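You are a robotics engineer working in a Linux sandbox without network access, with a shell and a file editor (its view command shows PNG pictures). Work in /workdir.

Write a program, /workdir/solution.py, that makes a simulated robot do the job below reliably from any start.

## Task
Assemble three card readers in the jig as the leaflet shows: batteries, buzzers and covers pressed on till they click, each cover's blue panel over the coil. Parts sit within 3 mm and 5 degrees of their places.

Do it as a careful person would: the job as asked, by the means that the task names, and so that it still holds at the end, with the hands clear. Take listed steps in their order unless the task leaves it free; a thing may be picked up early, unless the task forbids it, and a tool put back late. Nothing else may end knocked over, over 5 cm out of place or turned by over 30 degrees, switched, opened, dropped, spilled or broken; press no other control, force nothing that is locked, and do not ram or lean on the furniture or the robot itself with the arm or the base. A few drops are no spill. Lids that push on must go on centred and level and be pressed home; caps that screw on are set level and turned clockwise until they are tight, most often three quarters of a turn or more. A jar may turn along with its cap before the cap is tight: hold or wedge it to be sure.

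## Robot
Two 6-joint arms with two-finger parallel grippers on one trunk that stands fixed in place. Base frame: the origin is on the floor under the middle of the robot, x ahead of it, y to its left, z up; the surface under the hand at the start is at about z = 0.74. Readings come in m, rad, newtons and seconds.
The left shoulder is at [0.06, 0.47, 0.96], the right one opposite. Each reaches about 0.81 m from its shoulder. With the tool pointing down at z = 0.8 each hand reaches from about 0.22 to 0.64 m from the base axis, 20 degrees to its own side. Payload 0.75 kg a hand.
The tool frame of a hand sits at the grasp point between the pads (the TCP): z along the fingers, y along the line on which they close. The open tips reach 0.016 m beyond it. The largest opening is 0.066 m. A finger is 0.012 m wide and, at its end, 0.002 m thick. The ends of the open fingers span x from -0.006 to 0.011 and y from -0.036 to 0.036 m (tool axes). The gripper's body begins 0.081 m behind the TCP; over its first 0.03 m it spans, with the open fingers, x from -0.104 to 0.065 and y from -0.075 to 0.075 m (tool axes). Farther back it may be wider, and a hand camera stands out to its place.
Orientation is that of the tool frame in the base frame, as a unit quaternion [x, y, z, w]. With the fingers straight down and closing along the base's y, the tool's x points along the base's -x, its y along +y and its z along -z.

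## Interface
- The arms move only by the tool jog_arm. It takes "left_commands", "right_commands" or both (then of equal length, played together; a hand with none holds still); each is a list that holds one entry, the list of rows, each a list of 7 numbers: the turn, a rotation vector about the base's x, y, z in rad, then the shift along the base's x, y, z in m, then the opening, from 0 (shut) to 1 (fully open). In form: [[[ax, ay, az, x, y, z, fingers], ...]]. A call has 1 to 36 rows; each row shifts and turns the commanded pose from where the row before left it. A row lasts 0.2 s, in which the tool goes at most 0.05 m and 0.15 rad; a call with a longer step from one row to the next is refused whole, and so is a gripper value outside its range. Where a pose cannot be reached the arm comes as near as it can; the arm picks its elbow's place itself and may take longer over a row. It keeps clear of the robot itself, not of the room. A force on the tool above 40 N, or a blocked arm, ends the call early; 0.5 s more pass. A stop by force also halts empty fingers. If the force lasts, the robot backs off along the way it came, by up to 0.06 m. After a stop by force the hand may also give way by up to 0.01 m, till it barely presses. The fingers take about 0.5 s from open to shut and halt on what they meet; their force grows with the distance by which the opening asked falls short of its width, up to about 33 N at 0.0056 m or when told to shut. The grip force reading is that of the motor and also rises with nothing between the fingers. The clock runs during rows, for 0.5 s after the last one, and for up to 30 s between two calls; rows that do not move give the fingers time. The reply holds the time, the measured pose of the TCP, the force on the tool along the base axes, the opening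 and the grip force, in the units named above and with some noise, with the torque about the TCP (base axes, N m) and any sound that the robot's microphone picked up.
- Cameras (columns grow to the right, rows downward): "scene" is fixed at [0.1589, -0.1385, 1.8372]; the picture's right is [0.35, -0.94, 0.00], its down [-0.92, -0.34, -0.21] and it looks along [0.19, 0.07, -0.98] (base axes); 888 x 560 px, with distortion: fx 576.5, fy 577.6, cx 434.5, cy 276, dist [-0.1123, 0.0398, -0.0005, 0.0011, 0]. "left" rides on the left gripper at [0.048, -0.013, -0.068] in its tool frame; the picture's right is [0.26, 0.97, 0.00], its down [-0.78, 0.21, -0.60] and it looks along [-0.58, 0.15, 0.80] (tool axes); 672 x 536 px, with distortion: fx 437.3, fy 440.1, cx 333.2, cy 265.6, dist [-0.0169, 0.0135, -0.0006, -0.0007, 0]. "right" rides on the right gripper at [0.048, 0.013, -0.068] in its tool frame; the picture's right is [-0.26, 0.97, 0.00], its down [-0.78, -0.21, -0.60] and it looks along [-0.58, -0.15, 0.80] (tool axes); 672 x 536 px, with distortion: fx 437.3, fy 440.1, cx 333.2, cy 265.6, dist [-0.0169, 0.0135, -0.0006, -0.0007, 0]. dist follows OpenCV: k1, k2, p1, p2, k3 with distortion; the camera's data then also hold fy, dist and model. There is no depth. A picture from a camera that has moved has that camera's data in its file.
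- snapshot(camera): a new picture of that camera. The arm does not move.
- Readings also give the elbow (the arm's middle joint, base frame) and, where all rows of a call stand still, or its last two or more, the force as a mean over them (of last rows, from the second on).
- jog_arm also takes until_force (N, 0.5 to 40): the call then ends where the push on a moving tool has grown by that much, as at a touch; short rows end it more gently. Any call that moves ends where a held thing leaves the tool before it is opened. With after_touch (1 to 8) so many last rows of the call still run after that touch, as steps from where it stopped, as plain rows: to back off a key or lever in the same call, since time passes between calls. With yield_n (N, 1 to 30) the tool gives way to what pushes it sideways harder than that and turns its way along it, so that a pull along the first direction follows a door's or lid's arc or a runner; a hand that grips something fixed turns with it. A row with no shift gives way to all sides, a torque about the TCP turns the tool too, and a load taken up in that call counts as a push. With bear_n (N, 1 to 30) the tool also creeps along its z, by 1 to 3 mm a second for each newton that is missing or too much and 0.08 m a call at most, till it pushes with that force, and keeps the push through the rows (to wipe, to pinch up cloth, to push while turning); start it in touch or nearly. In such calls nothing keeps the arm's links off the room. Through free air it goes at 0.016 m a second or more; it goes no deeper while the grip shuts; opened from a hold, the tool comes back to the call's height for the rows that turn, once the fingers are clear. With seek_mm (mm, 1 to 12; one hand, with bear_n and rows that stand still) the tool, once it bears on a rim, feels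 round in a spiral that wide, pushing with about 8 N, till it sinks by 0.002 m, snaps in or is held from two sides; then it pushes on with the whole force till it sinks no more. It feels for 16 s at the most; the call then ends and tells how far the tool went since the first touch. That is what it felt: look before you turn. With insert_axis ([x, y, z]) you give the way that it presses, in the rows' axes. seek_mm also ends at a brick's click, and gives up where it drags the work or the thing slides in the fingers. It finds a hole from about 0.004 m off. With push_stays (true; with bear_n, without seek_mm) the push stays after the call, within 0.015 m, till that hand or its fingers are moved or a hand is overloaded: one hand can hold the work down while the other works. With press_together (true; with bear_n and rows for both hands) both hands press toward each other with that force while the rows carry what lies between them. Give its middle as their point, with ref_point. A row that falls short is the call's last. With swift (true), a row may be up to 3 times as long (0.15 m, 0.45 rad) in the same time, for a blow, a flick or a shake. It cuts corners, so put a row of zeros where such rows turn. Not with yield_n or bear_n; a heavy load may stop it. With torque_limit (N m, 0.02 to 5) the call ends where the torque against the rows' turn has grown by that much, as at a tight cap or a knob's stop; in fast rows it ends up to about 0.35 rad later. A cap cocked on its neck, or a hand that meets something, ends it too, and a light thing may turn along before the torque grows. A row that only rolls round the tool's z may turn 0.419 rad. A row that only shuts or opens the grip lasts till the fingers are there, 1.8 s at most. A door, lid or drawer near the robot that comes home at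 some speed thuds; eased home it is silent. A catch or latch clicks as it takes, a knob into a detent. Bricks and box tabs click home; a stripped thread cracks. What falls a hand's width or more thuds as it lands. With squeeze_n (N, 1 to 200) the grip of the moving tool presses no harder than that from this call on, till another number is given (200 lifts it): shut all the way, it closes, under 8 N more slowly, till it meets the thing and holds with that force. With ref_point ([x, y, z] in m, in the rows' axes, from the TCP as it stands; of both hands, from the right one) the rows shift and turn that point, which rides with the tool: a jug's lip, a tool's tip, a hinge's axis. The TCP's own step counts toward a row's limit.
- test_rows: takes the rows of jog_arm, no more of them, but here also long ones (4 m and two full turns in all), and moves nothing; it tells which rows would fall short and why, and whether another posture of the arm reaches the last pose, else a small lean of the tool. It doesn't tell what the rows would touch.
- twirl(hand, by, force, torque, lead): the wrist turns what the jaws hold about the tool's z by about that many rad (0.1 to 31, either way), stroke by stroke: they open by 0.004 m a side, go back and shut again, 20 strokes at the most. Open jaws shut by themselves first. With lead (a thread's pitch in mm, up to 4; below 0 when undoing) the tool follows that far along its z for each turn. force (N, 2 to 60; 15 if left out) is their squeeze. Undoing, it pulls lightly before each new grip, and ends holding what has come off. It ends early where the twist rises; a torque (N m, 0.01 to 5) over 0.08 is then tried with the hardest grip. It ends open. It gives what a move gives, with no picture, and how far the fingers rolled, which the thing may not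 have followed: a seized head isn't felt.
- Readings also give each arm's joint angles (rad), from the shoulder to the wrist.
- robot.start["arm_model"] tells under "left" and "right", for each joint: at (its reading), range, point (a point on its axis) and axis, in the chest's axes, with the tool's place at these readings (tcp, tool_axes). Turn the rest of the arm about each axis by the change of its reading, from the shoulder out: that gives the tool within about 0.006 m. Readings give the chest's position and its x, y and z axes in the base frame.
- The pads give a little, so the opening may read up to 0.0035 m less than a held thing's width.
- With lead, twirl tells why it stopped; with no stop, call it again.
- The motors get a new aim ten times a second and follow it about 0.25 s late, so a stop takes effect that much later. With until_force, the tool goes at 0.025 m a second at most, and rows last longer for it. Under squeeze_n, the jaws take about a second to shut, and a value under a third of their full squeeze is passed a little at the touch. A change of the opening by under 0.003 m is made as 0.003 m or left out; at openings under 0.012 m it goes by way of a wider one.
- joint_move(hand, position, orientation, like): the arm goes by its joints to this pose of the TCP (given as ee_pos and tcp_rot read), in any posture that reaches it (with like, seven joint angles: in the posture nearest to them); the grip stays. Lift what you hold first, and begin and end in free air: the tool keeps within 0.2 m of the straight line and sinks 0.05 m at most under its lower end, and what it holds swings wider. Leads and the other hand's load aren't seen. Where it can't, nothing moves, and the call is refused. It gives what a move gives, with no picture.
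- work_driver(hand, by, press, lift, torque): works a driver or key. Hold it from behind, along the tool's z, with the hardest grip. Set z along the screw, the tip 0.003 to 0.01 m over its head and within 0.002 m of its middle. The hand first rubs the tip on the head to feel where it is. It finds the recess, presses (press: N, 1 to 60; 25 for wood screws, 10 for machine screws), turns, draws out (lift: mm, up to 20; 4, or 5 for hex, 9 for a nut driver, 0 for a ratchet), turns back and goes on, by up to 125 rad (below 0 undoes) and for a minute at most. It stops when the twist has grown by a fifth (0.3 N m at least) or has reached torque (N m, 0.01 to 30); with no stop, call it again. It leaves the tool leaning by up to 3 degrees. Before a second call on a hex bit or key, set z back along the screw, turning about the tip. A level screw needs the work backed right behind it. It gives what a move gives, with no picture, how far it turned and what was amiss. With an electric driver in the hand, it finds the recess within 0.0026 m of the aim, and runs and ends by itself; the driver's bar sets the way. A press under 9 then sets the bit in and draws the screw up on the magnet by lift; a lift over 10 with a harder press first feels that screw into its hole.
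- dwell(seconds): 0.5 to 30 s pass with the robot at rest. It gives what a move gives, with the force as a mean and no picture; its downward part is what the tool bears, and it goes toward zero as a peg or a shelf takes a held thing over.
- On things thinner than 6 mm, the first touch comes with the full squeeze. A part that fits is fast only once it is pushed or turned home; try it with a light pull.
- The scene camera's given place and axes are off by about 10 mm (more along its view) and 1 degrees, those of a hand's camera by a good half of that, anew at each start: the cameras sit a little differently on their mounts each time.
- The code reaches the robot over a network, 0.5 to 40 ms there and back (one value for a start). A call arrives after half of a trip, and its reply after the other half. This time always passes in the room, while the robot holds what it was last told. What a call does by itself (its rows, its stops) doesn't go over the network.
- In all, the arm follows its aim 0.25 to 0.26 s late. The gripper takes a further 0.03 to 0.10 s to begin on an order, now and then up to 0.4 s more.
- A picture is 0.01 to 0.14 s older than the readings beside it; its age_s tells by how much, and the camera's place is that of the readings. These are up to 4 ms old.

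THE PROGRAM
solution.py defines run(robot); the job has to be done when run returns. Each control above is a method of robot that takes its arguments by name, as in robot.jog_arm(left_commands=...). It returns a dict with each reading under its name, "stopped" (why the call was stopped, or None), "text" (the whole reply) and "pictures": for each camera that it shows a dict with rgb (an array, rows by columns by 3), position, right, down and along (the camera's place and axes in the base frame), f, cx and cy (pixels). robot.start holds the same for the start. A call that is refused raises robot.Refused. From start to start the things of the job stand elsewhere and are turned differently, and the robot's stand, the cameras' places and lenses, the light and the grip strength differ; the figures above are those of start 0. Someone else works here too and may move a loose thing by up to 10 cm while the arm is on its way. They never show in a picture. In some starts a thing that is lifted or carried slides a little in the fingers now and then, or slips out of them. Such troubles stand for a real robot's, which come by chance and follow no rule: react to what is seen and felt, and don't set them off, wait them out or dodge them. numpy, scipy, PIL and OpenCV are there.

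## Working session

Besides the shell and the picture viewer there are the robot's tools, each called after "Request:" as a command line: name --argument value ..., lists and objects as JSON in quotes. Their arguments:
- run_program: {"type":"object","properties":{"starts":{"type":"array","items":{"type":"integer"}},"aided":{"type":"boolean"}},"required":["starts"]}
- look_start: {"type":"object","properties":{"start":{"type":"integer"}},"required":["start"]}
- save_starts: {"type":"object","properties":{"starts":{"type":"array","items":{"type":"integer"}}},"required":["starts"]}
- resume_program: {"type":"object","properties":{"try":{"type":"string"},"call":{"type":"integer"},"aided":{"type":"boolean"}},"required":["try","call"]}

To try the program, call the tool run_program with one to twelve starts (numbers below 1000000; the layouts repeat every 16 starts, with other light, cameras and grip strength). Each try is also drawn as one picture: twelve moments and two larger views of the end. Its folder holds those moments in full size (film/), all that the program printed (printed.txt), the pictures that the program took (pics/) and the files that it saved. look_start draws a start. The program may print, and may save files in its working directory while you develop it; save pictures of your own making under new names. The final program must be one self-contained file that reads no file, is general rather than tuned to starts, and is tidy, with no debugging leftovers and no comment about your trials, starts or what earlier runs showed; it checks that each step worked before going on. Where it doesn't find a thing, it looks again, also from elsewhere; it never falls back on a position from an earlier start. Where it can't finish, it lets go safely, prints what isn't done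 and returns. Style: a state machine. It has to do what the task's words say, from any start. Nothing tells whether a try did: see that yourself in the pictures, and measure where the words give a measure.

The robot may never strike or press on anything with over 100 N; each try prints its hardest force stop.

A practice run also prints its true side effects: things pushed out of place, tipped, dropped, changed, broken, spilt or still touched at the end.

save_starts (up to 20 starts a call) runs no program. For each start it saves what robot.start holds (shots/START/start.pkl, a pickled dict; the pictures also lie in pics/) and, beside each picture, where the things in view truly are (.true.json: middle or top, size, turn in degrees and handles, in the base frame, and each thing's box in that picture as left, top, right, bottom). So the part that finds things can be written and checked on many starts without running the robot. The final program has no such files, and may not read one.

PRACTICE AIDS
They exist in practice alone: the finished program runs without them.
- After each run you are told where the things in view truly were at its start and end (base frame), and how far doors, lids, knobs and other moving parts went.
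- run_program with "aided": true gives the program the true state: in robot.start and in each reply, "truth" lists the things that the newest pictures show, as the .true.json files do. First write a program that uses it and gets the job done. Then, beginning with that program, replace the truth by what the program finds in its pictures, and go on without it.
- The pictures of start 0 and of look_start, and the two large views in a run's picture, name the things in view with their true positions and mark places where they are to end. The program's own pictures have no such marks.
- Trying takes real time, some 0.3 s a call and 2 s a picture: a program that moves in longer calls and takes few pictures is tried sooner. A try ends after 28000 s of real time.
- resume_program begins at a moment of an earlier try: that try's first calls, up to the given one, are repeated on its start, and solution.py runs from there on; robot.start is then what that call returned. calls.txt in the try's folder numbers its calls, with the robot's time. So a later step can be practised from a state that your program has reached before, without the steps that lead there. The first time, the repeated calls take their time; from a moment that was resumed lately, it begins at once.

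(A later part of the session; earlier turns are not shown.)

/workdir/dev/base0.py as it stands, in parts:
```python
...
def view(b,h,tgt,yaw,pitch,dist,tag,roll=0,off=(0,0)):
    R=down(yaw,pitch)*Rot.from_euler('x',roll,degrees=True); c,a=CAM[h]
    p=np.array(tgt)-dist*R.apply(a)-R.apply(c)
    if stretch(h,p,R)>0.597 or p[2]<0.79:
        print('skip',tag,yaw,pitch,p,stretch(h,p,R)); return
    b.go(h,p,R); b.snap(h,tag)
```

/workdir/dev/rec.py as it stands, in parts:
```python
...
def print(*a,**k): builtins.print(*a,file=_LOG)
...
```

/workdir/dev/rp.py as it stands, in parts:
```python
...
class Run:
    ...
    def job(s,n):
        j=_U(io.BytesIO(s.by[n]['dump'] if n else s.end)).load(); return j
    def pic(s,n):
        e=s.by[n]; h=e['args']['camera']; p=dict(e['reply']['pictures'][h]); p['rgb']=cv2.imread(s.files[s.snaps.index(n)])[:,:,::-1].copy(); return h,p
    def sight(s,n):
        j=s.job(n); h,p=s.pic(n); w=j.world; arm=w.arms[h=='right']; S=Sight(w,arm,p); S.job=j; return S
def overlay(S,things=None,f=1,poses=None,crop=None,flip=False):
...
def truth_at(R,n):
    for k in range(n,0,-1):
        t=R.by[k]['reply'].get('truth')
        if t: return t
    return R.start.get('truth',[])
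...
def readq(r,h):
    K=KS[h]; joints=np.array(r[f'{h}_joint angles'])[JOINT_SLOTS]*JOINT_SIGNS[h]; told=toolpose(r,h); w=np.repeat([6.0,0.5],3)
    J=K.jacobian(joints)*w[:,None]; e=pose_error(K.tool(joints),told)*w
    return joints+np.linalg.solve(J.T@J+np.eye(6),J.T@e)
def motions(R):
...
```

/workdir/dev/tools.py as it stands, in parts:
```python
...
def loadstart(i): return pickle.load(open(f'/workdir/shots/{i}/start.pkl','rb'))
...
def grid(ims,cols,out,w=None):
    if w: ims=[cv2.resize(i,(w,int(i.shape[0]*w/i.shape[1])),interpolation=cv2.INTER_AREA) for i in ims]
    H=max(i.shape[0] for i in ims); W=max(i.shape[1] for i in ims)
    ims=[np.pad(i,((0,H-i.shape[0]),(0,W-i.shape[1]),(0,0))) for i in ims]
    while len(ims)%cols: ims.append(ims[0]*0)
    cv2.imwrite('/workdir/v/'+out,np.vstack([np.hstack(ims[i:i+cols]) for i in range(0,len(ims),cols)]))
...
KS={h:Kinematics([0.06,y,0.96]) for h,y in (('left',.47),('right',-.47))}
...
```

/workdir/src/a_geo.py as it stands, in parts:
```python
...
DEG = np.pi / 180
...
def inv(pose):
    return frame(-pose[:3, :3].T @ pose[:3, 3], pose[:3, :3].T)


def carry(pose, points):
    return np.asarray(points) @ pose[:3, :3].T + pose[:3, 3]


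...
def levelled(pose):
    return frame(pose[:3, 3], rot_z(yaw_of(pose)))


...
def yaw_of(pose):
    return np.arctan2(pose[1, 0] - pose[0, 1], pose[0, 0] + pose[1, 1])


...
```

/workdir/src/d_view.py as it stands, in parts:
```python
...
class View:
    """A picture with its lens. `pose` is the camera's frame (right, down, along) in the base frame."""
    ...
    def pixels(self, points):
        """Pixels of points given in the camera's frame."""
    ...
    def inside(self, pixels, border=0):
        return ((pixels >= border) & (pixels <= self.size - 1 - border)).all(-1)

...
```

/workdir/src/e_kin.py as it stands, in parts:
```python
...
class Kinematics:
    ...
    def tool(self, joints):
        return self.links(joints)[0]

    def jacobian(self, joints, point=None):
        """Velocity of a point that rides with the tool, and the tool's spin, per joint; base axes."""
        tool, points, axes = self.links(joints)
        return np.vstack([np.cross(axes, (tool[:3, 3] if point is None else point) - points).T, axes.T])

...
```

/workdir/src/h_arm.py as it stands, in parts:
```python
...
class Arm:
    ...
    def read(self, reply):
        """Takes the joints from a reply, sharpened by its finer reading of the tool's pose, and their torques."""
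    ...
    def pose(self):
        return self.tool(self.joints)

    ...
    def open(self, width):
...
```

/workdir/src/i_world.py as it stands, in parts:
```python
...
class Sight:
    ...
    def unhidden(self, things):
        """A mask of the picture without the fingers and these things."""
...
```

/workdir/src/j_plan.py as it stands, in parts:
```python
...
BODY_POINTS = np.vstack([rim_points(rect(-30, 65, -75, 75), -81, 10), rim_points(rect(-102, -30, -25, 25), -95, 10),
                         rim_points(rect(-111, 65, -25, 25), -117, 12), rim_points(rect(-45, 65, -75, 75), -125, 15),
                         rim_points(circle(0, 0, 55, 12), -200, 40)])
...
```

```bash
cd /workdir; cat dev/u1.py; cat dev/tools.py | head -80; cat build.py
```

```text
exec(open('/workdir/dev/rp.py').read())
R=Run('015_start12')
for n in (720,783,790,797):
    r=R.by[n]['reply']; print(n,r['right_ee_pos'],r['right_force'],r['right_torque'],r['right_joint angles'])
M={m['n']:m for m in motions(R)}
print(M[720]['path'][24:]); print(M[783]['path'][:10])
R=Run('015_start7')
for n in (492,512,R.snaps[-1]):
    j=R.job(n); w=j.world; P=Planner(w); b=w.loose('battery')[0]; print(b.pose[:3,3],yaw_of(b.pose)/DEG,'leaf',w.leaflet.pose[:3,3],yaw_of(w.leaflet.pose)/DEG,w.leaflet.doubt)
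    pk=P.picks(b); print([np.sort(c)[:4] for c,_ in pk]); seat=[s for s in j.seats if not s.done][0]; d=P.drops(seat,[b]); print(np.sort(d,1)[:,:4], [np.min(c+x) for (c,_),x in zip(pk,d)])
    print(P.next_move([b],[seat]))
import sys,os,pickle,json,glob,time
for _f in sorted(glob.glob('/workdir/src/*.py')):
    exec(compile(open(_f).read(),_f,'exec'))
np.set_printoptions(precision=3,suppress=True,linewidth=200)
def loadlog(run): return pickle.load(open(glob.glob(f'/workdir/runs/{run}*/log.pkl')[0],'rb'))
def loadstart(i): return pickle.load(open(f'/workdir/shots/{i}/start.pkl','rb'))
def toolpose(l,h): return frame(l[h+'_ee_pos'],Rotation.from_quat(l[h+'_tcp_rot']).as_matrix())
def draw(view,items,f=2,crop=None,flip=True):
    """items: list of (pixels, colour)"""
    im=cv2.resize(view.rgb[:,:,::-1],None,fx=f,fy=f,interpolation=cv2.INTER_CUBIC)
    for px,col in items:
        for p in (px+0.5)*f-0.5:
            if np.all(np.abs(p)<5000): cv2.circle(im,(int(round(p[0]*16)),int(round(p[1]*16))),14,col,-1,cv2.LINE_AA,4)
    if crop is not None:
        x0,y0,x1,y1=(np.array(crop)*f).astype(int); im=im[max(y0,0):y1,max(x0,0):x1]
    return np.ascontiguousarray(im[::-1,::-1]) if flip else im
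def grid(ims,cols,out,w=None):
    if w: ims=[cv2.resize(i,(w,int(i.shape[0]*w/i.shape[1])),interpolation=cv2.INTER_AREA) for i in ims]
    H=max(i.shape[0] for i in ims); W=max(i.shape[1] for i in ims)
    ims=[np.pad(i,((0,H-i.shape[0]),(0,W-i.shape[1]),(0,0))) for i in ims]
    while len(ims)%cols: ims.append(ims[0]*0)
    cv2.imwrite('/workdir/v/'+out,np.vstack([np.hstack(ims[i:i+cols]) for i in range(0,len(ims),cols)]))
def ortho(view,pose,z,x0,x1,y0,y1,s=10,ticks=5):
    """rectified picture of plane z (mm) of the shape frame; pose = shape in camera"""
    X,Y=np.meshgrid(np.arange(x0*s,x1*s)/s,np.arange(y1*s,y0*s,-1)/s)
    px=view.pixels(carry(pose,np.stack([X,Y,np.full_like(X,z)],-1)*MM))
    im=cv2.remap(view.rgb[:,:,::-1],px.astype(np.float32),None,cv2.INTER_CUBIC)
    for x in range(int(np.ceil(x0/ticks))*ticks,x1,ticks):
        for y in range(int(np.ceil(y0/ticks))*ticks,y1,ticks):
            cv2.circle(im,((x-x0)*s,(y1-y)*s),1,(0,0,255),-1)
        if x%(2*ticks)==0: cv2.putText(im,str(x),((x-x0)*s-8,12),0,0.45,(0,0,255))
    for y in range(int(np.ceil(y0/ticks))*ticks,y1,ticks):
        if y%(2*ticks)==0: cv2.putText(im,str(y),(0,(y1-y)*s+4),0,0.45,(0,0,255))
    return im
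def bundle(build,params,free,views,poses,reaches=(8,5,3,3,2),occl=None,prior=0.3,pitch=5,verbose=True,anchor=None,air=False):
    """joint fit of shape parameters and per-view poses"""
    params=dict(params); poses=list(poses)
    for reach in reaches:
        shape=build(params); obs=[]
        for k,v in enumerate(views):
            o=Outline(v,[(shape,poses[k])]+(occl[k] if occl else []),0,pitch); f_,n_,w_=o.match(v,poses[k],reach); obs.append((o,f_,n_,w_*o.open_air if air else w_))
        for it in range(3):
            shape=build(params); alt=[build({**params,n:params[n]+0.01}) for n in free]
            n=len(free)+6*len(views); H=np.zeros((n,n)); g=np.zeros(n); ms=[]
            for k,v in enumerate(views):
                o,found,nor,w=obs[k]
                P=shape.along(o.edge,o.fraction)[0]
                miss,J=edge_terms(v,poses[k],P,found,nor)
                Jp=np.array([((a.along(o.edge,o.fraction)[0]-P)*J[:,:3]).sum(1)/0.01 for a in alt]).reshape(len(free),len(P)).T
                w=w/(1+(miss/(0.25*reach))**2)**1.5; A=np.c_[Jp,J]; ix=np.r_[:len(free),len(free)+6*k+np.arange(6)]
                H[np.ix_(ix,ix)]+=A.T@(A*w[:,None]); g[ix]+=A.T@(w*miss); ms.append((len(miss),np.mean((np.abs(miss)<1)&(obs[k][3]>0.1))))
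            H[np.diag_indices(n)]+=np.r_[np.full(len(free),1/prior**2),np.tile([1e4]*3+[300]*3,len(views))]
            if anchor is not None:
                for k in range(len(views)):
                    ix=len(free)+6*k+np.arange(6); wv=1/np.array(anchor[1])**2; H[ix,ix]+=wv; g[ix]+=wv*six_of(inv(anchor[0][k])@poses[k])
            d=-np.linalg.solve(H,g)
            for i,nm in enumerate(free): params[nm]+=d[i]
            for k in range(len(views)): poses[k]=poses[k]@step(d[len(free)+6*k:][:6])
    if verbose:
        sd=np.sqrt(np.diag(np.linalg.inv(H)))
        print(' '.join('%d:%.2f'%m for m in ms)); print(', '.join('%s=%.2f(%.2f)'%(nm,params[nm],sd[i]) for i,nm in enumerate(free)))
    return params,poses
def pnp(v,obj,px,flipped=True):
    px=np.array(px,float)
    if flipped: px=v.size-1-px
    ok,r,t=cv2.solvePnP(np.array(obj,float)*MM,v.rays(px)[:,:2].copy(),np.eye(3),None,flags=cv2.SOLVEPNP_SQPNP)
    return frame(t[:,0],spin(r[:,0]))
def coarse(v,scene,k=0,R=70):
    """image-plane translation search"""
    sh,pose=scene[k]; o=Outline(v,scene,k,8); px,n,resp=o.responses(v,pose,int(R*1.42)); c=resp.shape[1]//2
    resp=cv2.GaussianBlur(np.minimum(resp/np.clip(0.22*norm(o.change),4,25)[:,None],1).astype(np.float32),(15,1),2.5)
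    d=np.stack(np.meshgrid(np.arange(-R,R+1,2),np.arange(-R,R+1,2)),-1).reshape(-1,2)
    sc=resp[np.arange(len(px)),np.round(d@n.T).astype(int)+c].sum(1); b=d[sc.argmax()]
    a=unit(pose[:3,3]); b2=unit(v.rays([v.pixels(pose[:3,3])+b])[0]); return frame(rotation=spin(np.cross(a,b2)))@pose
def refine(v,scene,k=0,reaches=(12,8,5,3),sig=(.02,.1)):
    sh,pose=scene[k]; p0=pose; scene=list(scene)
    for reach in reaches:
        scene[k]=(sh,pose); o=Outline(v,scene,k); f,n,w=o.match(v,pose,reach)
        for it in range(4):
            m,J=edge_terms(v,pose,o.points,f,n); ww=w/(1+(m/(0.3*reach))**2)**1.5; W=1/np.repeat(sig,3)**2*10
import glob,sys,re
src=''.join(open(f).read() for f in sorted(glob.glob('/workdir/src/*.py')))
if 'final' not in sys.argv:
    job=src[src.index('    # States'):]
    names=[n for n in re.findall(r'    def (\w+)\(self\):',job)]
    src+='\nSTATES_DEV=%r\n'%names+open('/workdir/dev/rec.py').read()
    for a in sys.argv[1:]: src+='\n'+open(a).read()
open('/workdir/solution.py','w').write(src)
compile(src,'s','exec'); print('built',len(src.splitlines()),'lines')
```

View /workdir/runs/015_start12/film/10_900s.png

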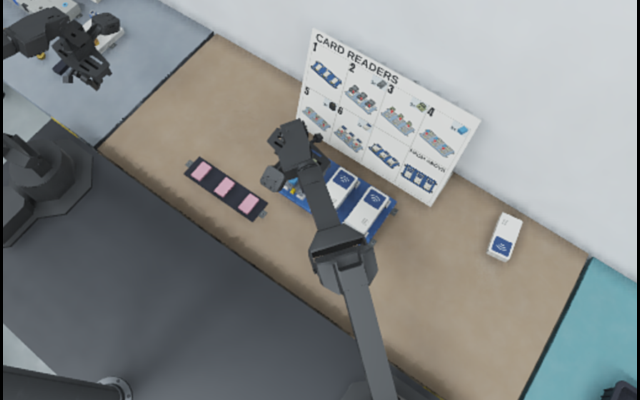

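```bash
cd /workdir; export OMP_NUM_THREADS=1 OPENBLAS_NUM_THREADS=1; cat > dev/u2.py <<'E'
exec(open('/workdir/dev/rp.py').read())
R=Run('015_start12')
for n in (720,783,790,797):
    r=R.by[n]['reply']; print(n,r['right_ee_pos'],r['right_force'],r['right_torque'],r['right_joint angles'])
    print(r['text'][-300:] if n==720 else '')
M={m['n']:m for m in motions(R)}
K=KS['right']
for n,sl in ((720,slice(24,36)),(783,slice(0,12))):
    for q in M[n]['path'][sl]:
        T=K.tool(q); print(n,q,T[:3,3], np.linalg.svd(K.jacobian(q))[1][-1])
T=truth_at(R,783)
for t in T: print(t)
E
python3 dev/u2.py
```

```text
720 [0.5847, -0.4899, 0.8341] [-13.6, 0.0, 3.7] [-0.19, -3.04, 0.0] [-0.052, 0.766, 0.0, 1.15, 0.038, 1.267, -0.185]
0.0006, 0.0001, 0.9601]
chest axes: [[1.0, 0.0, 0.0007], [0.0, 1.0, -0.0001], [-0.0007, 0.0001, 1.0]]
stops so far: 1, the hardest at 47 N
stopped in row 32 (right hand): the force on the tool passed its limit at 47 N (the readings are from after the stop); the commanded pose is now the measured one
783 [0.5664, -0.4868, 0.8576] [-10.7, 0.2, 5.2] [-0.1, -3.11, 0.06] [-0.037, 0.812, 0.0, 0.997, 0.01, 1.553, -0.166]

790 [0.5672, -0.4865, 0.8619] [-6.6, 0.2, 4.6] [-0.1, -2.13, 0.05] [-0.037, 0.803, 0.0, 0.998, 0.012, 1.552, -0.164]

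797 [0.5674, -0.4862, 0.8613] [-6.6, -0.4, 4.7] [-0.03, -2.89, 0.08] [-0.035, 0.803, 0.0, 1.0, 0.005, 1.55, -0.164]

720 [ 0.002  0.466  1.448  0.043  1.235 -0.372] [ 0.529 -0.461  0.9  ] 0.14049886490439975
720 [-0.026  0.475  1.435  0.043  1.24  -0.275] [ 0.531 -0.474  0.9  ] 0.139202806314282
720 [-0.054  0.484  1.421  0.044  1.245 -0.178] [ 0.534 -0.487  0.9  ] 0.13790013544974364
720 [-0.052  0.588  1.315  0.043  1.248 -0.177] [ 0.558 -0.488  0.879] 0.12733756928622011
720 [-0.05   0.692  1.209  0.042  1.25  -0.177] [ 0.579 -0.488  0.856] 0.11642289320045539
720 [-0.049  0.796  1.102  0.042  1.253 -0.176] [ 0.598 -0.488  0.831] 0.10518158644315362
720 [-0.047  0.9    0.996  0.041  1.255 -0.175] [ 0.614 -0.488  0.804] 0.09364032477829064
720 [-0.047  0.9    0.996  0.041  1.255 -0.175] [ 0.614 -0.488  0.804] 0.09364032477829064
720 [-0.047  0.9    0.996  0.041  1.255 -0.175] [ 0.614 -0.488  0.804] 0.09364032477829064
783 [-0.038  0.671  1.152  0.012  1.504 -0.163] [ 0.547 -0.486  0.887] 0.11086894405768444
783 [-0.037  0.759  1.039  0.012  1.529 -0.164] [ 0.565 -0.486  0.873] 0.09868590343916232
783 [-0.037  0.847  0.927  0.012  1.554 -0.165] [ 0.581 -0.487  0.857] 0.0861813973699303
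783 [-0.036  0.935  0.814  0.012  1.579 -0.166] [ 0.595 -0.487  0.841] 0.07339430161483593
783 [-0.036  1.023  0.701  0.012  1.604 -0.167] [ 0.606 -0.487  0.824] 0.06036645881270037
783 [-0.035  1.11   0.588  0.012  1.629 -0.168] [ 0.616 -0.487  0.805] 0.04714513050248677
783 [-0.035  1.11   0.588  0.012  1.629 -0.168] [ 0.616 -0.487  0.805] 0.04714513050248677
783 [-0.035  1.11   0.588  0.012  1.629 -0.168] [ 0.616 -0.487  0.805] 0.04714513050248677
{'name': 'reader chassis', 'centre': [0.457, -0.181, 0.766], 'size': [0.054, 0.112, 0.018], 'yaw': -90.0, 'tilt': 0, 'foot_top_z': [0.757, 0.775]}
{'name': 'reader board', 'centre': [0.48, -0.18, 0.774], 'size': [0.042, 0.056, 0.01], 'yaw': -91.0, 'tilt': 0, 'foot_top_z': [0.769, 0.779]}
{'name': 'reader chassis', 'centre': [0.457, -0.091, 0.766], 'size': [0.054, 0.112, 0.018], 'yaw': -90.0, 'tilt': 0, 'foot_top_z': [0.757, 0.775]}
{'name': 'reader board', 'centre': [0.479, -0.001, 0.774], 'size': [0.042, 0.056, 0.01], 'yaw': -90.0, 'tilt': 0, 'foot_top_z': [0.769, 0.779]}
{'name': 'reader chassis', 'centre': [0.457, -0.001, 0.766], 'size': [0.054, 0.112, 0.018], 'yaw': -90.0, 'tilt': 0, 'foot_top_z': [0.757, 0.775]}
{'name': 'reader board', 'centre': [0.48, -0.091, 0.774], 'size': [0.042, 0.056, 0.01], 'yaw': -90.0, 'tilt': 0, 'foot_top_z': [0.769, 0.779]}
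{'name': 'battery pack', 'centre': [0.427, -0.078, 0.774], 'size': [0.018, 0.032, 0.015], 'yaw': 90.0, 'tilt': 0, 'foot_top_z': [0.766, 0.781]}
{'name': 'buzzer', 'centre': [0.425, -0.193, 0.773], 'size': [0.016, 0.016, 0.014], 'yaw': -155.0, 'tilt': 0, 'foot_top_z': [0.766, 0.78]}
{'name': 'reader cover', 'centre': [0.457, -0.091, 0.777], 'size': [0.054, 0.112, 0.021], 'yaw': -90.0, 'tilt': 0, 'foot_top_z': [0.766, 0.787]}
{'name': 'battery pack', 'centre': [0.427, 0.012, 0.774], 'size': [0.018, 0.032, 0.015], 'yaw': -90.0, 'tilt': 0, 'foot_top_z': [0.766, 0.781]}
{'name': 'buzzer', 'centre': [0.425, -0.103, 0.773], 'size': [0.016, 0.016, 0.014], 'yaw': -14.0, 'tilt': 0, 'foot_top_z': [0.766, 0.78]}
{'name': 'reader cover', 'centre': [0.457, -0.181, 0.777], 'size': [0.054, 0.112, 0.021], 'yaw': -90.0, 'tilt': 0, 'foot_top_z': [0.766, 0.787]}
{'name': 'battery pack', 'centre': [0.427, -0.168, 0.774], 'size': [0.018, 0.032, 0.015], 'yaw': 90.0, 'tilt': 0, 'foot_top_z': [0.766, 0.781]}
{'name': 'buzzer', 'centre': [0.425, -0.013, 0.773], 'size': [0.016, 0.016, 0.014], 'yaw': -26.0, 'tilt': 0, 'foot_top_z': [0.766, 0.78]}
{'name': 'reader cover', 'centre': [0.605, -0.489, 0.75], 'size': [0.054, 0.112, 0.021], 'yaw': 98.0, 'tilt': 0, 'foot_top_z': [0.74, 0.761]}
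{'name': 'leaflet', 'centre': [0.632, -0.09, 0.887], 'size': [0.42, 0.121, 0.295], 'yaw': -90.0, 'tilt': 0, 'foot_top_z': [0.74, 1.035]}
```

```bash
cd /workdir; export OMP_NUM_THREADS=1 OPENBLAS_NUM_THREADS=1; ls shots; cat > dev/u3.py <<'E'
exec(open('/workdir/dev/rp.py').read())
ims=[]
for i in range(16):
    s=loadstart(i); v=View(s['pictures']['scene'])
    T=json.load(open(glob.glob(f'/workdir/shots/{i}/pics/*scene*.true.json')[0]))
    if i==0: print(T if not isinstance(T,list) else T[:2])
    X,Y=np.meshgrid(np.arange(0.0,1.0,0.004)[::-1],np.arange(-0.9,0.9,0.004)[::-1],indexing='ij')
    px=v.pixels(carry(inv(v.pose),np.stack([X,Y,np.full_like(X,0.74)],-1)))
    im=cv2.remap(v.rgb[:,:,::-1],px.astype(np.float32),None,cv2.INTER_LINEAR)
    for x in (0.6,0.7,0.8):
        r=int((1-x)/0.004); im[r,::6]=(0,0,255)
    cv2.putText(im,str(i),(5,20),0,0.7,(0,0,255),2)
    ims.append(im)
grid(ims,4,'u3.png')
E
python3 dev/u3.py
```

```text
0
1
10
11
12
13
14
15
2
3
4
5
6
7
8
9
{'time_s': 0.0, 'things': [{'name': 'reader chassis', 'centre': [0.518, 0.172, 0.749], 'size': [0.054, 0.112, 0.018], 'yaw': -83.0, 'tilt': 0, 'foot_top_z': [0.74, 0.758], 'box': [337, 148, 377, 206]}, {'name': 'reader board', 'centre': [0.363, 0.278, 0.756], 'size': [0.042, 0.056, 0.01], 'yaw': -93.0, 'tilt': 0, 'foot_top_z': [0.751, 0.761], 'box': [263, 219, 291, 242]}, {'name': 'reader chassis', 'centre': [0.552, 0.274, 0.749], 'size': [0.054, 0.112, 0.018], 'yaw': -108.0, 'tilt': 0, 'foot_top_z': [0.74, 0.758], 'box': [297, 119, 345, 173]}, {'name': 'reader board', 'centre': [0.363, 0.2, 0.756], 'size': [0.042, 0.056, 0.01], 'yaw': -88.0, 'tilt': 0, 'foot_top_z': [0.751, 0.761], 'box': [299, 229, 326, 255]}, {'name': 'reader chassis', 'centre': [0.467, 0.373, 0.749], 'size': [0.054, 0.112, 0.018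], 'yaw': 82.0, 'tilt': 0, 'foot_top_z': [0.74, 0.758], 'box': [265, 140, 280, 150]}, {'name': 'reader board', 'centre': [0.363, 0.122, 0.756], 'size': [0.042, 0.056, 0.01], 'yaw': -86.0, 'tilt': 0, 'foot_top_z': [0.751, 0.761], 'box': [335, 236, 361, 268]}, {'name': 'battery pack', 'centre': [0.336, -0.122, 0.747], 'size': [0.018, 0.032, 0.015], 'yaw': -59.0, 'tilt': 0, 'foot_top_z': [0.74, 0.755], 'box': [454, 301, 466, 318]}, {'name': 'buzzer', 'centre': [0.326, -0.181, 0.747], 'size': [0.016, 0.016, 0.014], 'yaw': 144.0, 'tilt': 0, 'foot_top_z': [0.74, 0.754], 'box': [482, 320, 491, 329]}, {'name': 'reader cover', 'centre': [0.477, -0.244, 0.75], 'size': [0.054, 0.112, 0.021], 'yaw': -94.0, 'tilt': 0, 'foot_top_z': [0.74, 0.761], 'box': [524, 234, 565, 295]}, {'name': 'battery pack', 'centre': [0.342, -0.309, 0.747], 'size': [0.018, 0.032, 0.015], 'yaw': -17.0, 'tilt': 0, 'foot_top_z': [0.74, 0.755]}, {'name': 'buzzer', 'centre': [0.327, -0.075, 0.747], 'size': [0.016, 0.016, 0.014], 'yaw': -95.0, 'tilt': 0, 'foot_top_z': [0.74, 0.754], 'box': [432, 300, 440, 309]}, {'name': 'reader cover', 'centre': [0.472, -0.375, 0.75], 'size': [0.054, 0.112, 0.021], 'yaw': -76.0, 'tilt': 0, 'foot_top_z': [0.74, 0.761], 'box': [587, 260, 620, 320]}, {'name': 'battery pack', 'centre': [0.379, -0.014, 0.747], 'size': [0.018, 0.032, 0.015], 'yaw': -133.0, 'tilt': 0, 'foot_top_z': [0.74, 0.755], 'box': [407, 261, 426, 277]}, {'name': 'buzzer', 'centre': [0.385, -0.43, 0.747], 'size': [0.016, 0.016, 0.014], 'yaw': -81.0, 'tilt': 0, 'foot_top_z': [0.74, 0.754], 'box': [611, 336, 621, 345]}, {'name': 'reader cover', 'centre': [0.613, -0.454, 0.75], 'size': [0.054, 0.112, 0.021], 'yaw': -86.0, 'tilt': 0, 'foot_top_z': [0.74, 0.761], 'box': [640, 210, 680, 270]}, {'name': 'leaflet', 'centre':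 [0.669, -0.013, 0.887], 'size': [0.42, 0.121, 0.295], 'yaw': -94.0, 'tilt': 0, 'foot_top_z': [0.74, 1.035], 'box': [363, 11, 602, 208]}]}
```

View /workdir/v/u3.png

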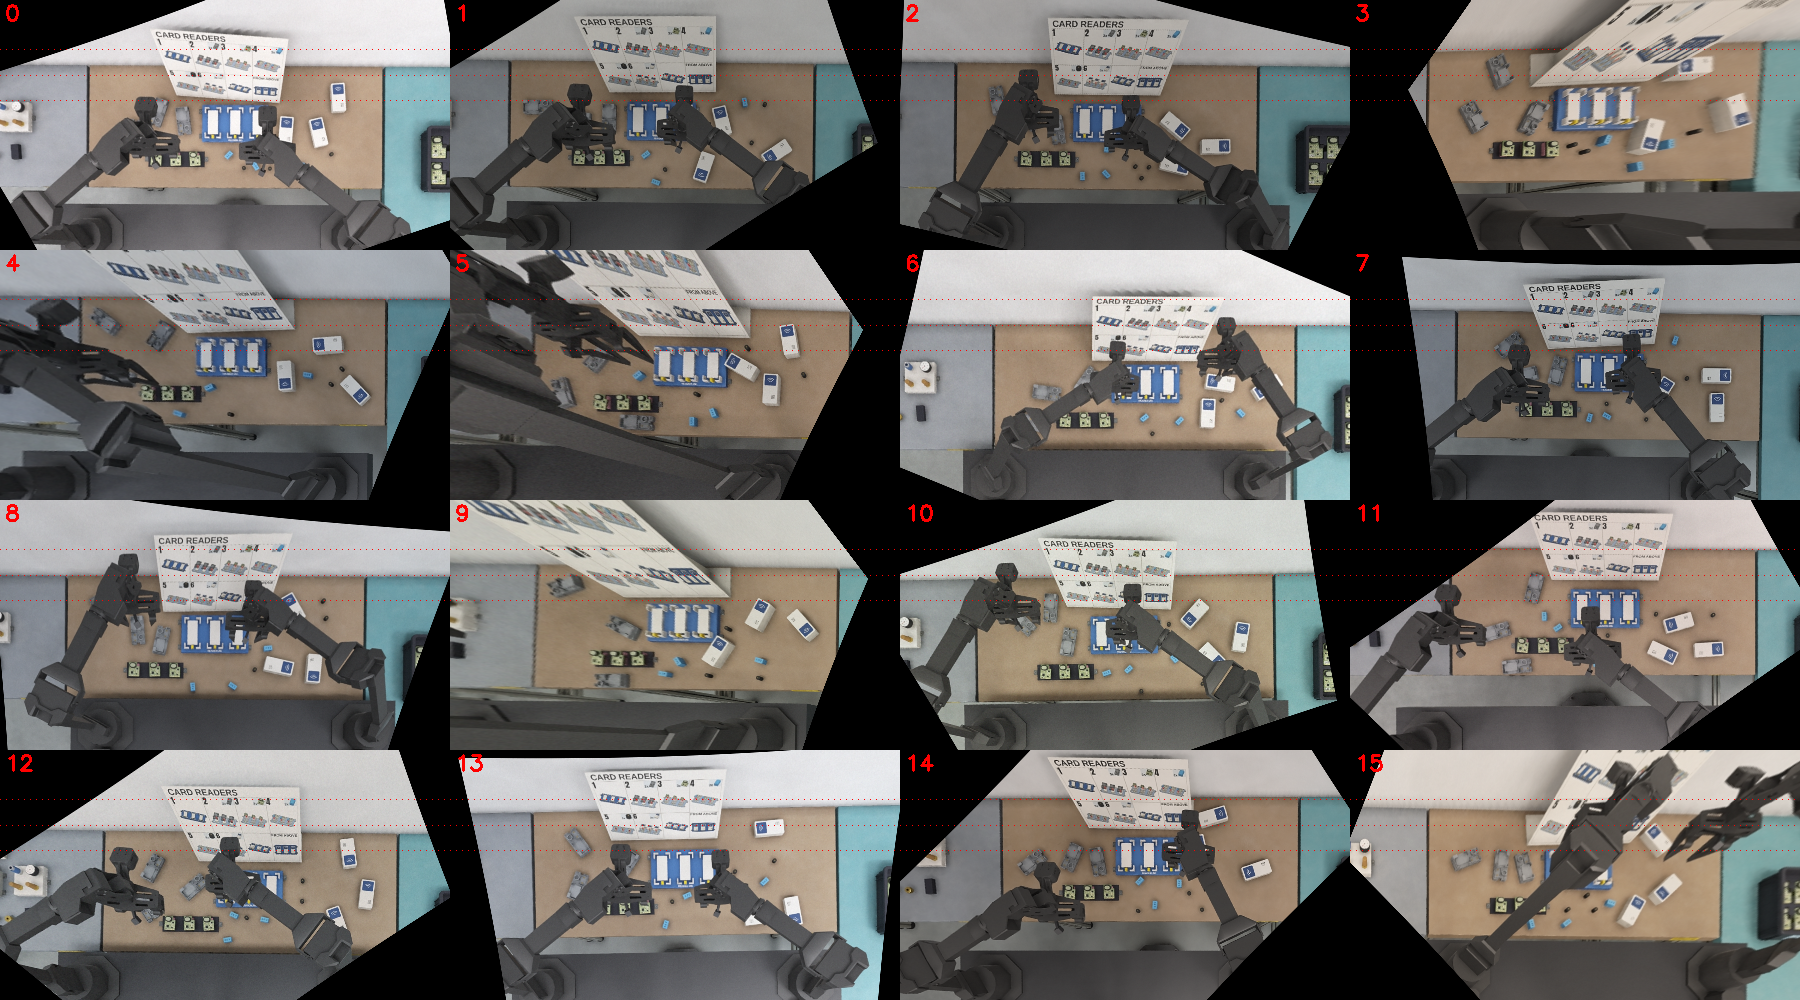

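```bash
cd /workdir; export OMP_NUM_THREADS=1 OPENBLAS_NUM_THREADS=1; cat > dev/u4.py <<'E'
exec(open('/workdir/dev/rp.py').read())
R=Run('015_start12'); j=R.job(723); arm=j.world.arms[1]
for n in (720,783,790,797):
    q=readq(R.by[n]['reply'],'right'); P=carry(inv(j.world.jig.pose)@arm.tool(q),BODY_POINTS); print(n,P[P[:,1].argmax()])
for name in ['015_start%d'%k for k in (3,6,7,10,11,12,14,15)]:
    R=Run(name); out=[]; side=[]
    for n in R.snaps[2:60]:
        S=R.sight(n); w=S.world
        if not w.jig: continue
        J=levelled(w.jig.pose)
        Y,X=np.meshgrid(np.arange(0.19,0.29,0.001),np.r_[np.arange(-0.55,-0.3,0.005),np.arange(0.3,0.55,0.005)])
        pts=carry(J,np.dstack([X,Y,0*X])); pts[...,2]=0.74
        c=carry(inv(S.view.pose),pts); px=S.view.pixels(c).astype(np.float32)
        ok=S.view.inside(px,3).all(1)&(c[...,2]>0.05).all(1)
        t=cv2.remap(S.view.chances['table'],px,None,cv2.INTER_LINEAR)
        ok&=(t[:,:20].mean(1)>0.8)&(t[:,-20:].mean(1)<0.2)&(cv2.remap(S.unhidden([]),px,None,cv2.INTER_LINEAR).min(1)>0.9)
        if ok.sum()>8: out.append(np.median((t[ok]>0.5).sum(1))+190)
    T=[t for t in truth_at(R,R.snaps[-1])+R.start['truth'] if t['name']=='leaflet']
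    w=R.job(0).world
    print(name,w.jig.pose[:2,3],yaw_of(w.jig.pose)/DEG,out[:14],'leaf',T[0]['centre'] if T else None,T[0]['yaw'] if T else None,w.leaflet.pose[:2,3],round(w.leaflet.doubt,4))
E
python3 dev/u4.py
```

```text
720 [0.408 0.241 0.21 ]
783 [0.403 0.241 0.21 ]
790 [0.403 0.241 0.216]
797 [0.402 0.241 0.215]
015_start3 [0.512 0.004] -90.43394872822549 [np.float64(244.0), np.float64(252.0), np.float64(246.0)] leaf [0.666, 0.025, 0.887] -89.0 [0.672 0.018] 0.0023
015_start6 [ 0.46  -0.089] -90.03969819139274 [np.float64(239.0), np.float64(243.0), np.float64(243.0)] leaf [0.611, -0.088, 0.887] -90.0 [ 0.617 -0.086] 0.0025
015_start7 [ 0.507 -0.143] -90.28698980349162 [np.float64(242.0)] leaf [0.672, -0.104, 0.887] -87.0 [ 0.678 -0.161] 0.035
015_start10 [0.46  0.011] -89.96272845445273 [np.float64(239.0), np.float64(241.0), np.float64(241.0), np.float64(237.0), np.float64(242.0), np.float64(243.0), np.float64(243.0)] leaf [0.627, 0.028, 0.887] -93.0 [0.631 0.029] 0.0028
015_start11 [ 0.556 -0.137] -90.38353883842558 [np.float64(238.0)] leaf [0.732, -0.14, 0.887] -90.0 [ 0.73  -0.139] 0.0021
015_start12 [ 0.468 -0.082] -89.33355185862891 [np.float64(239.0), np.float64(238.0), np.float64(239.0), np.float64(237.0), np.float64(244.0), np.float64(242.0)] leaf [0.632, -0.09, 0.887] -90.0 [ 0.643 -0.082] 0.0029
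015_start14 [ 0.564 -0.091] -90.01972731492612 [] leaf [0.729, -0.058, 0.887] -91.0 [ 0.738 -0.057] 0.0042
015_start15 [ 0.506 -0.035] -89.72899032773522 [np.float64(241.0), np.float64(237.0), np.float64(236.0), np.float64(236.0), np.float64(241.0)] leaf [0.673, -0.041, 0.887] -88.0 [ 0.676 -0.037] 0.0037
```

```bash
cd /workdir; ./pl 015_start7 | head -50; ./pl 015_start7 | grep -n leaf | head -30
```

```text
[#0 0s] SURVEY 
 look #0 l: 
 new chas(513,78) chas q0.79 s0
 new chas(486,206) chas q0.74 s1
 new chas(601,269) chas q0.71 s1
 new boar(366,25) boar q0.89 s1
 new boar(361,103) boar q0.91 s1
 new boar(354,182) boar q0.80 s1
 new buzz(398,-127) buzz q0.84 s0
 unseen #0 buzz(398,-127)
 forget buzz(398,-127)
 look #0 r: 
 unseen #0 leaf(682,-161)
 new jig(517,-153) jig q0.82 s1
 new cove(432,-355) cove q0.97 s1
 new cove(487,-572) cove q1.00 s1
 new batt(633,-417) batt q1.00 s1
 new buzz(483,-457) buzz q0.96 s0
 look #5 r: jig q0.82 s4, cove q1.00 s0, boar q0.80 s7, boar q0.83 s1
 new batt(327,-66) batt q1.00 s0
 new batt(334,-135) batt q0.91 s1
 new buzz(383,-132) buzz q0.85 s0
 new buzz(324,-289) buzz q0.95 s0
 look #7 r: cove q1.00 s2, cove q0.99 s0, batt q1.00 s1, buzz q0.92 s1, buzz q0.96 s1
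 new cove(371,-566) cove q1.00 s0
 look #9 r: jig q0.82 s1, chas q0.78 s1, boar q0.81 s1, batt q0.91 s0, batt q1.00 s0, buzz q1.00 s0
 look #11 r: cove q1.00 s1, cove q1.00 s0
[#11 33s] APPROACH left chas(512,60) pitch 10 -> spot [470.0 60.0] cost 9.3
 look #14 l: chas q0.74 s2, chas q0.94 s0
[#14 42s] GRIP 
 line [3.3 -3.6 5.2 -0.6 -0.5 -0.2]
 lower 1 h-0.7 [2.8 -3.3 0.7 -0.7 -0.5 -0.2]
 line [0.6 -0.2 3.1 -0.2 -0.3 0.1]
 lower 1 h-1.4 [0.9 -0.5 1.4 -0.2 -0.4 0.1]
 lower 6 h0.5 [1.5 -0.4 -0.5 -0.1 -0.4 -0.1]
 open 0.0 -> 52.6
 line [-1.7 1.3 -2.3 0.1 0.2 -0.2]
 held #29 q0.61 n2113 s0 [0.0 -0.3 0.0 -0.4 0.0 -0.2]
 look #29 l: chas q0.61 s0
[#29 56s] BRING 
[#30 63s] SET_DOWN 
 look #31 l: boar q0.82 s4
 line [1.2 -0.5 3.0 -0.3 -0.2 0.3]
 lower 1 h-3.0 [2.1 -1.3 3.0 -0.6 -0.5 0.3]
 lower 5 h2.1 [-0.2 0.4 -2.1 -0.0 -0.1 0.6]
 open 66.0 -> 65.0
 line [-1.6 0.2 -0.5 -0.0 0.2 0.2]
 look #41 l: chas q0.77 s0, boar q0.77 s2
[#41 72s] PREVIEW 
 look #44 r: jig q0.81 s1, chas q0.88 s2
13: unseen #0 leaf(682,-161)
363: look #507 r: leaf q1.00 s4, jig q0.75 s1, chas q0.74 s0, chas q0.74 s0, chas q0.66 s2, boar q0.92 s0, boar q0.80 s1, boar q0.93 s0, batt q0.98 s0, batt q1.00 s0
392: look #527 r: leaf q0.96 s2, jig q0.77 s1, chas q0.72 s0, chas q0.71 s1, chas q0.69 s0, boar q0.92 s0, boar q0.80 s0, batt q1.00 s0, batt q0.98 s0, cove q1.00 s0
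417: look #545 r: leaf q1.00 s1, jig q0.77 s0, chas q0.72 s0, chas q0.74 s0, chas q0.71 s0, boar q0.88 s0, boar q0.79 s1, boar q0.80 s0, batt q1.00 s0, batt q1.00 s0
```

```bash
cd /workdir; ./pl 015_start11 | grep -n -B14 -A14 -E 'left the fingers|not under|does not sit' | head -150
```

```text
75- look #92 r: jig q0.67 s1, chas q0.70 s0
76- offset [0.1 -0.1 0.3 0.4 -0.2 -0.1]
77-[#92 126s] APPROACH left chas(334,208) pitch 0 -> spot [340.0 40.0] cost 6.5
78- look #95 l: chas q0.78 s1, boar q0.58 s0, boar q0.81 s2
79-[#95 135s] GRIP 
80- lower 6 h-0.4 [-0.8 0.8 0.4 0.3 0.4 0.1]
81- lower 1 h-0.3 [-0.4 0.6 0.3 0.2 0.2 0.2]
82- lower 7 h0.2 [-0.3 0.2 -0.2 0.5 0.4 0.4]
83- open 0.0 -> 52.6
84- line [-0.6 0.3 -1.5 0.2 0.4 -0.0]
85- held #114 q0.68 n2010 s0 [-0.2 -0.1 0.2 0.6 0.4 0.2]
86- look #114 l: chas q0.68 s0, boar q0.56 s1
87-[#114 151s] BRING 
88-[#115 154s] SET_DOWN 
89:set_down: the chassis left the fingers
90-[#115 154s] RECOVER 
91- forget chas(335,41)
92- unseen #120 jig(557,-140)
93- look #120 l: boar q0.80 s1, boar q0.60 s2, batt q1.00 s0, buzz q0.91 s0
94- new chas(332,41) chas q0.77 s0
95-[#120 158s] PREVIEW 
96- look #123 r: jig q0.88 s2
97-[#123 170s] APPROACH right chas(333,41) pitch -10 -> nest 1 cost 0.1
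98- look #126 r: chas q0.69 s1
99-[#126 180s] GRIP 
100- lower 6 h-0.6 [0.2 0.3 0.6 -1.4 0.6 0.1]
101- unseen #134 chas(333,41)
102:grip: the chassis is not under the hand
103-[#134 186s] RECOVER 
104- open 69.5 -> 65.5
105- unseen #138 chas(333,41)
106- forget chas(333,41)
107- look #138 r: batt q1.00 s1
108-[#138 190s] APPROACH left chas(637,139) pitch -30 -> spot [340.0 -10.0] cost 7.2
109- unseen #141 batt(527,98)
110- look #141 l: chas q0.67 s1
111-[#141 204s] GRIP 
112- lower 3 h-0.0 [0.4 -0.7 0.0 0.0 -0.2 0.3]
113- lower 1 h-0.3 [-0.1 -0.9 0.3 -0.0 -0.2 0.3]
114- lower 5 h-1.2 [1.1 0.0 1.2 0.2 -0.1 0.3]
115- open 0.0 -> 52.6
116- line [1.8 -0.6 5.8 -0.2 -0.7 -0.2]
--
435- open 0.0 -> 0.0
436- lower 8 h0.3 [-1.8 -1.2 -0.3 -0.7 0.9 -0.2]
437- line [1.4 1.6 -0.4 0.5 -0.4 -0.0]
438- lower 1 h-0.5 [1.1 1.5 0.5 0.5 -0.4 0.0]
439- lower 5 h4.9 [0.6 1.2 -4.9 0.3 -0.2 0.1]
440- lean 7 [3.8 -2.2 0.6] [-3.6 -3.0 10.5]
441- lean 12 [3.8 -2.1 0.3] [8.9 8.0 16.1]
442- lean 16 [4.5 -2.5 -0.1] [2.7 1.5 18.4]
443- lean 20 [4.5 -2.6 -0.2] [8.7 8.2 22.0]
444- lean 24 [4.7 -2.8 -0.3] [6.5 5.7 25.6]
445- line [0.7 0.7 -0.4 0.2 -0.1 0.1]
446-[#619 788s] INSPECT 
447- look #620 r: chas q0.70 s5, batt q0.83 s4, jig q0.80 s3, chas q0.69 s0, boar q0.73 s2, boar q0.79 s2, batt q0.97 s1
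448- offset [-1.8 2.8 7.5 0.4 14.8 -0.9]
449:inspect: the battery of reader 1 does not sit in its place
450-[#620 788s] RECOVER 
451- look #621 r: jig q0.80 s3, chas q0.74 s1, chas q0.69 s0, chas q0.74 s1, boar q0.74 s2, boar q0.80 s2, boar q0.81 s1, batt q0.95 s0, batt q0.77 s3, buzz q0.79 s0
452-[#621 788s] APPROACH right batt(526,-37) pitch -40 -> nest 0 cost 1.5
453- look #623 r: jig q0.80 s2, chas q0.73 s1, chas q0.68 s1, boar q0.91 s1, boar q0.79 s1, batt q0.97 s0, batt q0.83 s11
454-[#623 796s] GRIP 
455- line [1.8 0.7 0.4 0.3 -0.3 0.0]
456- lower 2 h-2.4 [0.6 2.0 2.4 0.3 -0.2 -0.1]
457- lower 3 h-0.5 [1.4 0.6 0.5 1.1 -1.3 0.2]
458- open 0.0 -> 30.8
459- line [1.2 0.6 -0.4 0.3 0.0 -0.4]
460- held #634 q0.66 n92 s5 [0.1 0.4 -2.1 -0.8 0.6 -0.2]
461- look #634 r: batt q0.66 s5, jig q0.79 s1, chas q0.69 s0, chas q0.69 s1, boar q0.94 s2, batt q0.97 s0
462-[#634 807s] BRING 
463-[#635 810s] INSERT 
```

```bash
cd /workdir; export OMP_NUM_THREADS=1 OPENBLAS_NUM_THREADS=1; ./pl 015_start11 | sed -n '116,150p;400,436p;463,490p'; cat > dev/u5.py <<'E'
exec(open('/workdir/dev/rp.py').read())
R=Run(sys.argv[1]); ims=[]
for n in map(int,sys.argv[2:]):
    S=R.sight(n); im=overlay(S); cv2.putText(im,str(n),(5,25),0,0.8,(0,0,255),2); ims.append(im)
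grid(ims,3,'u5.png')
E
python3 dev/u5.py 015_start11 114 120 126 134 138 620
```

```text
 line [1.8 -0.6 5.8 -0.2 -0.7 -0.2]
 held #155 q0.57 n1626 s0 [-0.2 -0.1 0.3 -0.4 0.2 0.2]
 look #155 l: chas q0.57 s0
[#155 216s] BRING 
[#157 228s] SET_DOWN 
 look #158 l: 
 line [1.1 -0.2 0.3 -0.1 -0.0 0.5]
 lower 4 h0.4 [0.5 0.4 -0.4 -0.1 -0.1 0.1]
 lower 3 h6.1 [0.2 1.2 -6.1 0.0 -0.0 0.3]
 line [0.7 -0.3 0.7 -0.1 0.1 0.4]
 look #169 l: chas q0.80 s60
[#169 237s] PREVIEW 
 look #172 r: jig q0.88 s1
[#172 249s] APPROACH right chas(339,-10) pitch -10 -> nest 1 cost 0.1
 look #174 r: chas q0.79 s25, boar q0.60 s5, boar q0.70 s6
[#174 254s] GRIP 
 line [0.1 0.9 2.9 0.3 0.0 0.1]
 lower 1 h0.6 [-0.2 0.5 -0.6 0.3 0.1 0.1]
 lower 1 h0.4 [0.1 0.4 -0.4 0.7 0.1 0.1]
 lower 6 h0.2 [0.3 0.9 -0.2 0.7 0.1 0.0]
 open 0.0 -> 52.6
 line [-0.2 -0.7 -1.2 -0.3 0.2 0.1]
 held #188 q0.71 n1901 s1 [0.0 -0.1 -0.0 -1.7 -0.3 0.1]
 look #188 r: chas q0.71 s1
[#188 266s] BRING 
[#189 272s] INSERT 
 look #190 r: jig q0.90 s5
 line [1.1 0.7 2.5 0.2 -0.1 -0.0]
 lower 1 h-2.9 [2.2 1.6 2.9 0.5 -0.5 0.0]
 line [0.5 0.3 2.4 0.2 -0.1 0.0]
 lower 1 h-0.2 [0.8 0.4 0.2 0.2 -0.1 -0.0]
 look #196 r: jig q0.81 s3
 lower 1 h-0.5 [1.0 1.1 0.5 0.2 -0.3 0.0]
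 line [0.4 1.2 2.2 0.2 -0.2 0.2]
 lower 1 h-2.7 [-0.2 0.7 2.7 0.1 -0.2 0.1]
 line [-0.6 1.6 0.6 0.1 0.1 0.0]
 look #555 l: batt q0.93 s0
[#555 715s] APPROACH right batt(350,-40) pitch -25 -> nest 0 cost 0.6
 look #558 r: batt q1.00 s1
[#558 726s] GRIP 
 line [1.6 1.1 -0.4 0.2 0.1 -0.0]
 lower 2 h-0.5 [1.5 1.5 0.5 0.2 0.0 -0.0]
 line [0.3 0.7 0.4 -0.0 -0.0 -0.1]
 lower 2 h-0.9 [1.7 0.9 0.9 0.2 0.0 -0.1]
 line [0.1 -0.1 -0.9 0.1 -0.1 -0.3]
 lower 1 h0.7 [0.1 -0.2 -0.7 0.1 -0.1 -0.3]
 lower 4 h-0.1 [0.7 -0.1 0.1 0.1 -0.2 -0.1]
 open 0.0 -> 30.8
 line [-0.1 1.1 -2.8 0.1 0.1 -0.2]
 held #575 q0.97 n94 s2 [0.4 0.0 -1.0 -1.2 -0.2 -0.2]
 look #575 r: batt q0.97 s2
[#575 741s] BRING 
[#576 744s] INSERT 
 look #577 r: jig q0.79 s1, chas q0.71 s0, chas q0.71 s2, boar q0.94 s1, batt q0.97 s1
 line [1.6 1.0 3.1 0.2 -0.3 -0.1]
 lower 1 h0.7 [1.4 0.9 -0.7 0.2 -0.3 -0.1]
 unseen #581 batt(527,-125)
 look #581 r: jig q0.79 s1, chas q0.64 s1, boar q0.81 s1
 line [0.9 1.5 1.4 0.6 -0.4 0.1]
 lower 1 h-1.6 [3.4 -0.9 1.6 0.6 -0.3 -0.0]
 line [2.3 0.6 2.0 0.5 -0.2 -0.0]
 lower 1 h-2.7 [2.9 0.9 2.7 0.5 -0.2 -0.1]
 line [1.7 -0.7 -0.3 0.1 -0.2 -0.1]
 lower 1 h-0.1 [-0.0 0.9 0.1 0.1 -0.2 -0.1]
 lower 6 h1.8 [0.2 -0.9 -2.0 0.1 -0.3 -0.2]
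 line [1.2 0.5 -2.1 0.2 -0.2 -0.3]
[#595 764s] INSPECT 
 look #596 r: chas q0.58 s2, batt q1.00 s1, jig q0.77 s1, chas q0.70 s1, boar q0.97 s1, batt q0.97 s0
 offset [-0.1 0.2 1.4 0.4 0.1 -0.5]
[#596 764s] PRESS 
 open 0.0 -> 0.0
 lower 8 h0.3 [-1.8 -1.2 -0.3 -0.7 0.9 -0.2]
[#635 810s] INSERT 
 look #636 r: jig q0.72 s3, chas q0.57 s0
 line [1.6 0.7 2.4 0.3 -0.2 -0.1]
 lower 1 h-1.7 [2.0 1.3 1.7 0.6 -0.4 -0.2]
 look #640 r: jig q0.66 s0, chas q0.58 s0
 line [3.0 1.8 3.6 0.7 -0.6 -0.3]
 lower 1 h-0.5 [2.2 1.5 0.5 0.8 -0.4 -0.3]
 line [1.6 0.8 3.3 0.4 -0.2 -0.0]
 lower 1 h-0.6 [2.0 0.6 0.6 0.4 -0.4 -0.0]
 line [-0.2 1.4 0.8 0.5 -0.0 0.0]
 lower 1 h0.4 [1.2 -1.2 -0.4 0.5 0.0 -0.1]
 lower 7 h4.6 [0.0 -0.9 -4.5 0.1 0.1 0.4]
 unseen #655 chas(556,-47)
 look #655 r: jig q0.62 s1
 offset [1.0 0.1 3.1 -0.1 0.1 -0.3]
 line [0.9 1.1 0.0 0.6 -0.2 0.0]
 look #657 r: jig q0.72 s0, chas q0.54 s0
 lower 4 h0.0 [-1.4 0.1 -0.0 -0.1 0.5 0.1]
 unseen #663 chas(556,-47)
 look #663 r: jig q0.65 s0
 lower 2 h0.6 [-2.7 -0.9 -0.6 -0.2 0.7 0.0]
 line [0.5 1.3 1.3 0.5 0.0 -0.0]
 lower 1 h-3.3 [1.6 -0.3 3.3 0.4 0.1 0.1]
 line [2.4 1.0 3.1 0.6 -0.3 -0.2]
 lower 1 h-3.1 [1.5 0.9 3.1 0.6 -0.2 0.1]
 line [1.7 0.9 0.3 0.6 -0.1 -0.1]
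 lower 1 h-3.8 [1.4 1.6 3.8 0.7 -0.3 0.1]
 line [1.9 1.4 4.0 0.5 -0.1 -0.3]
```

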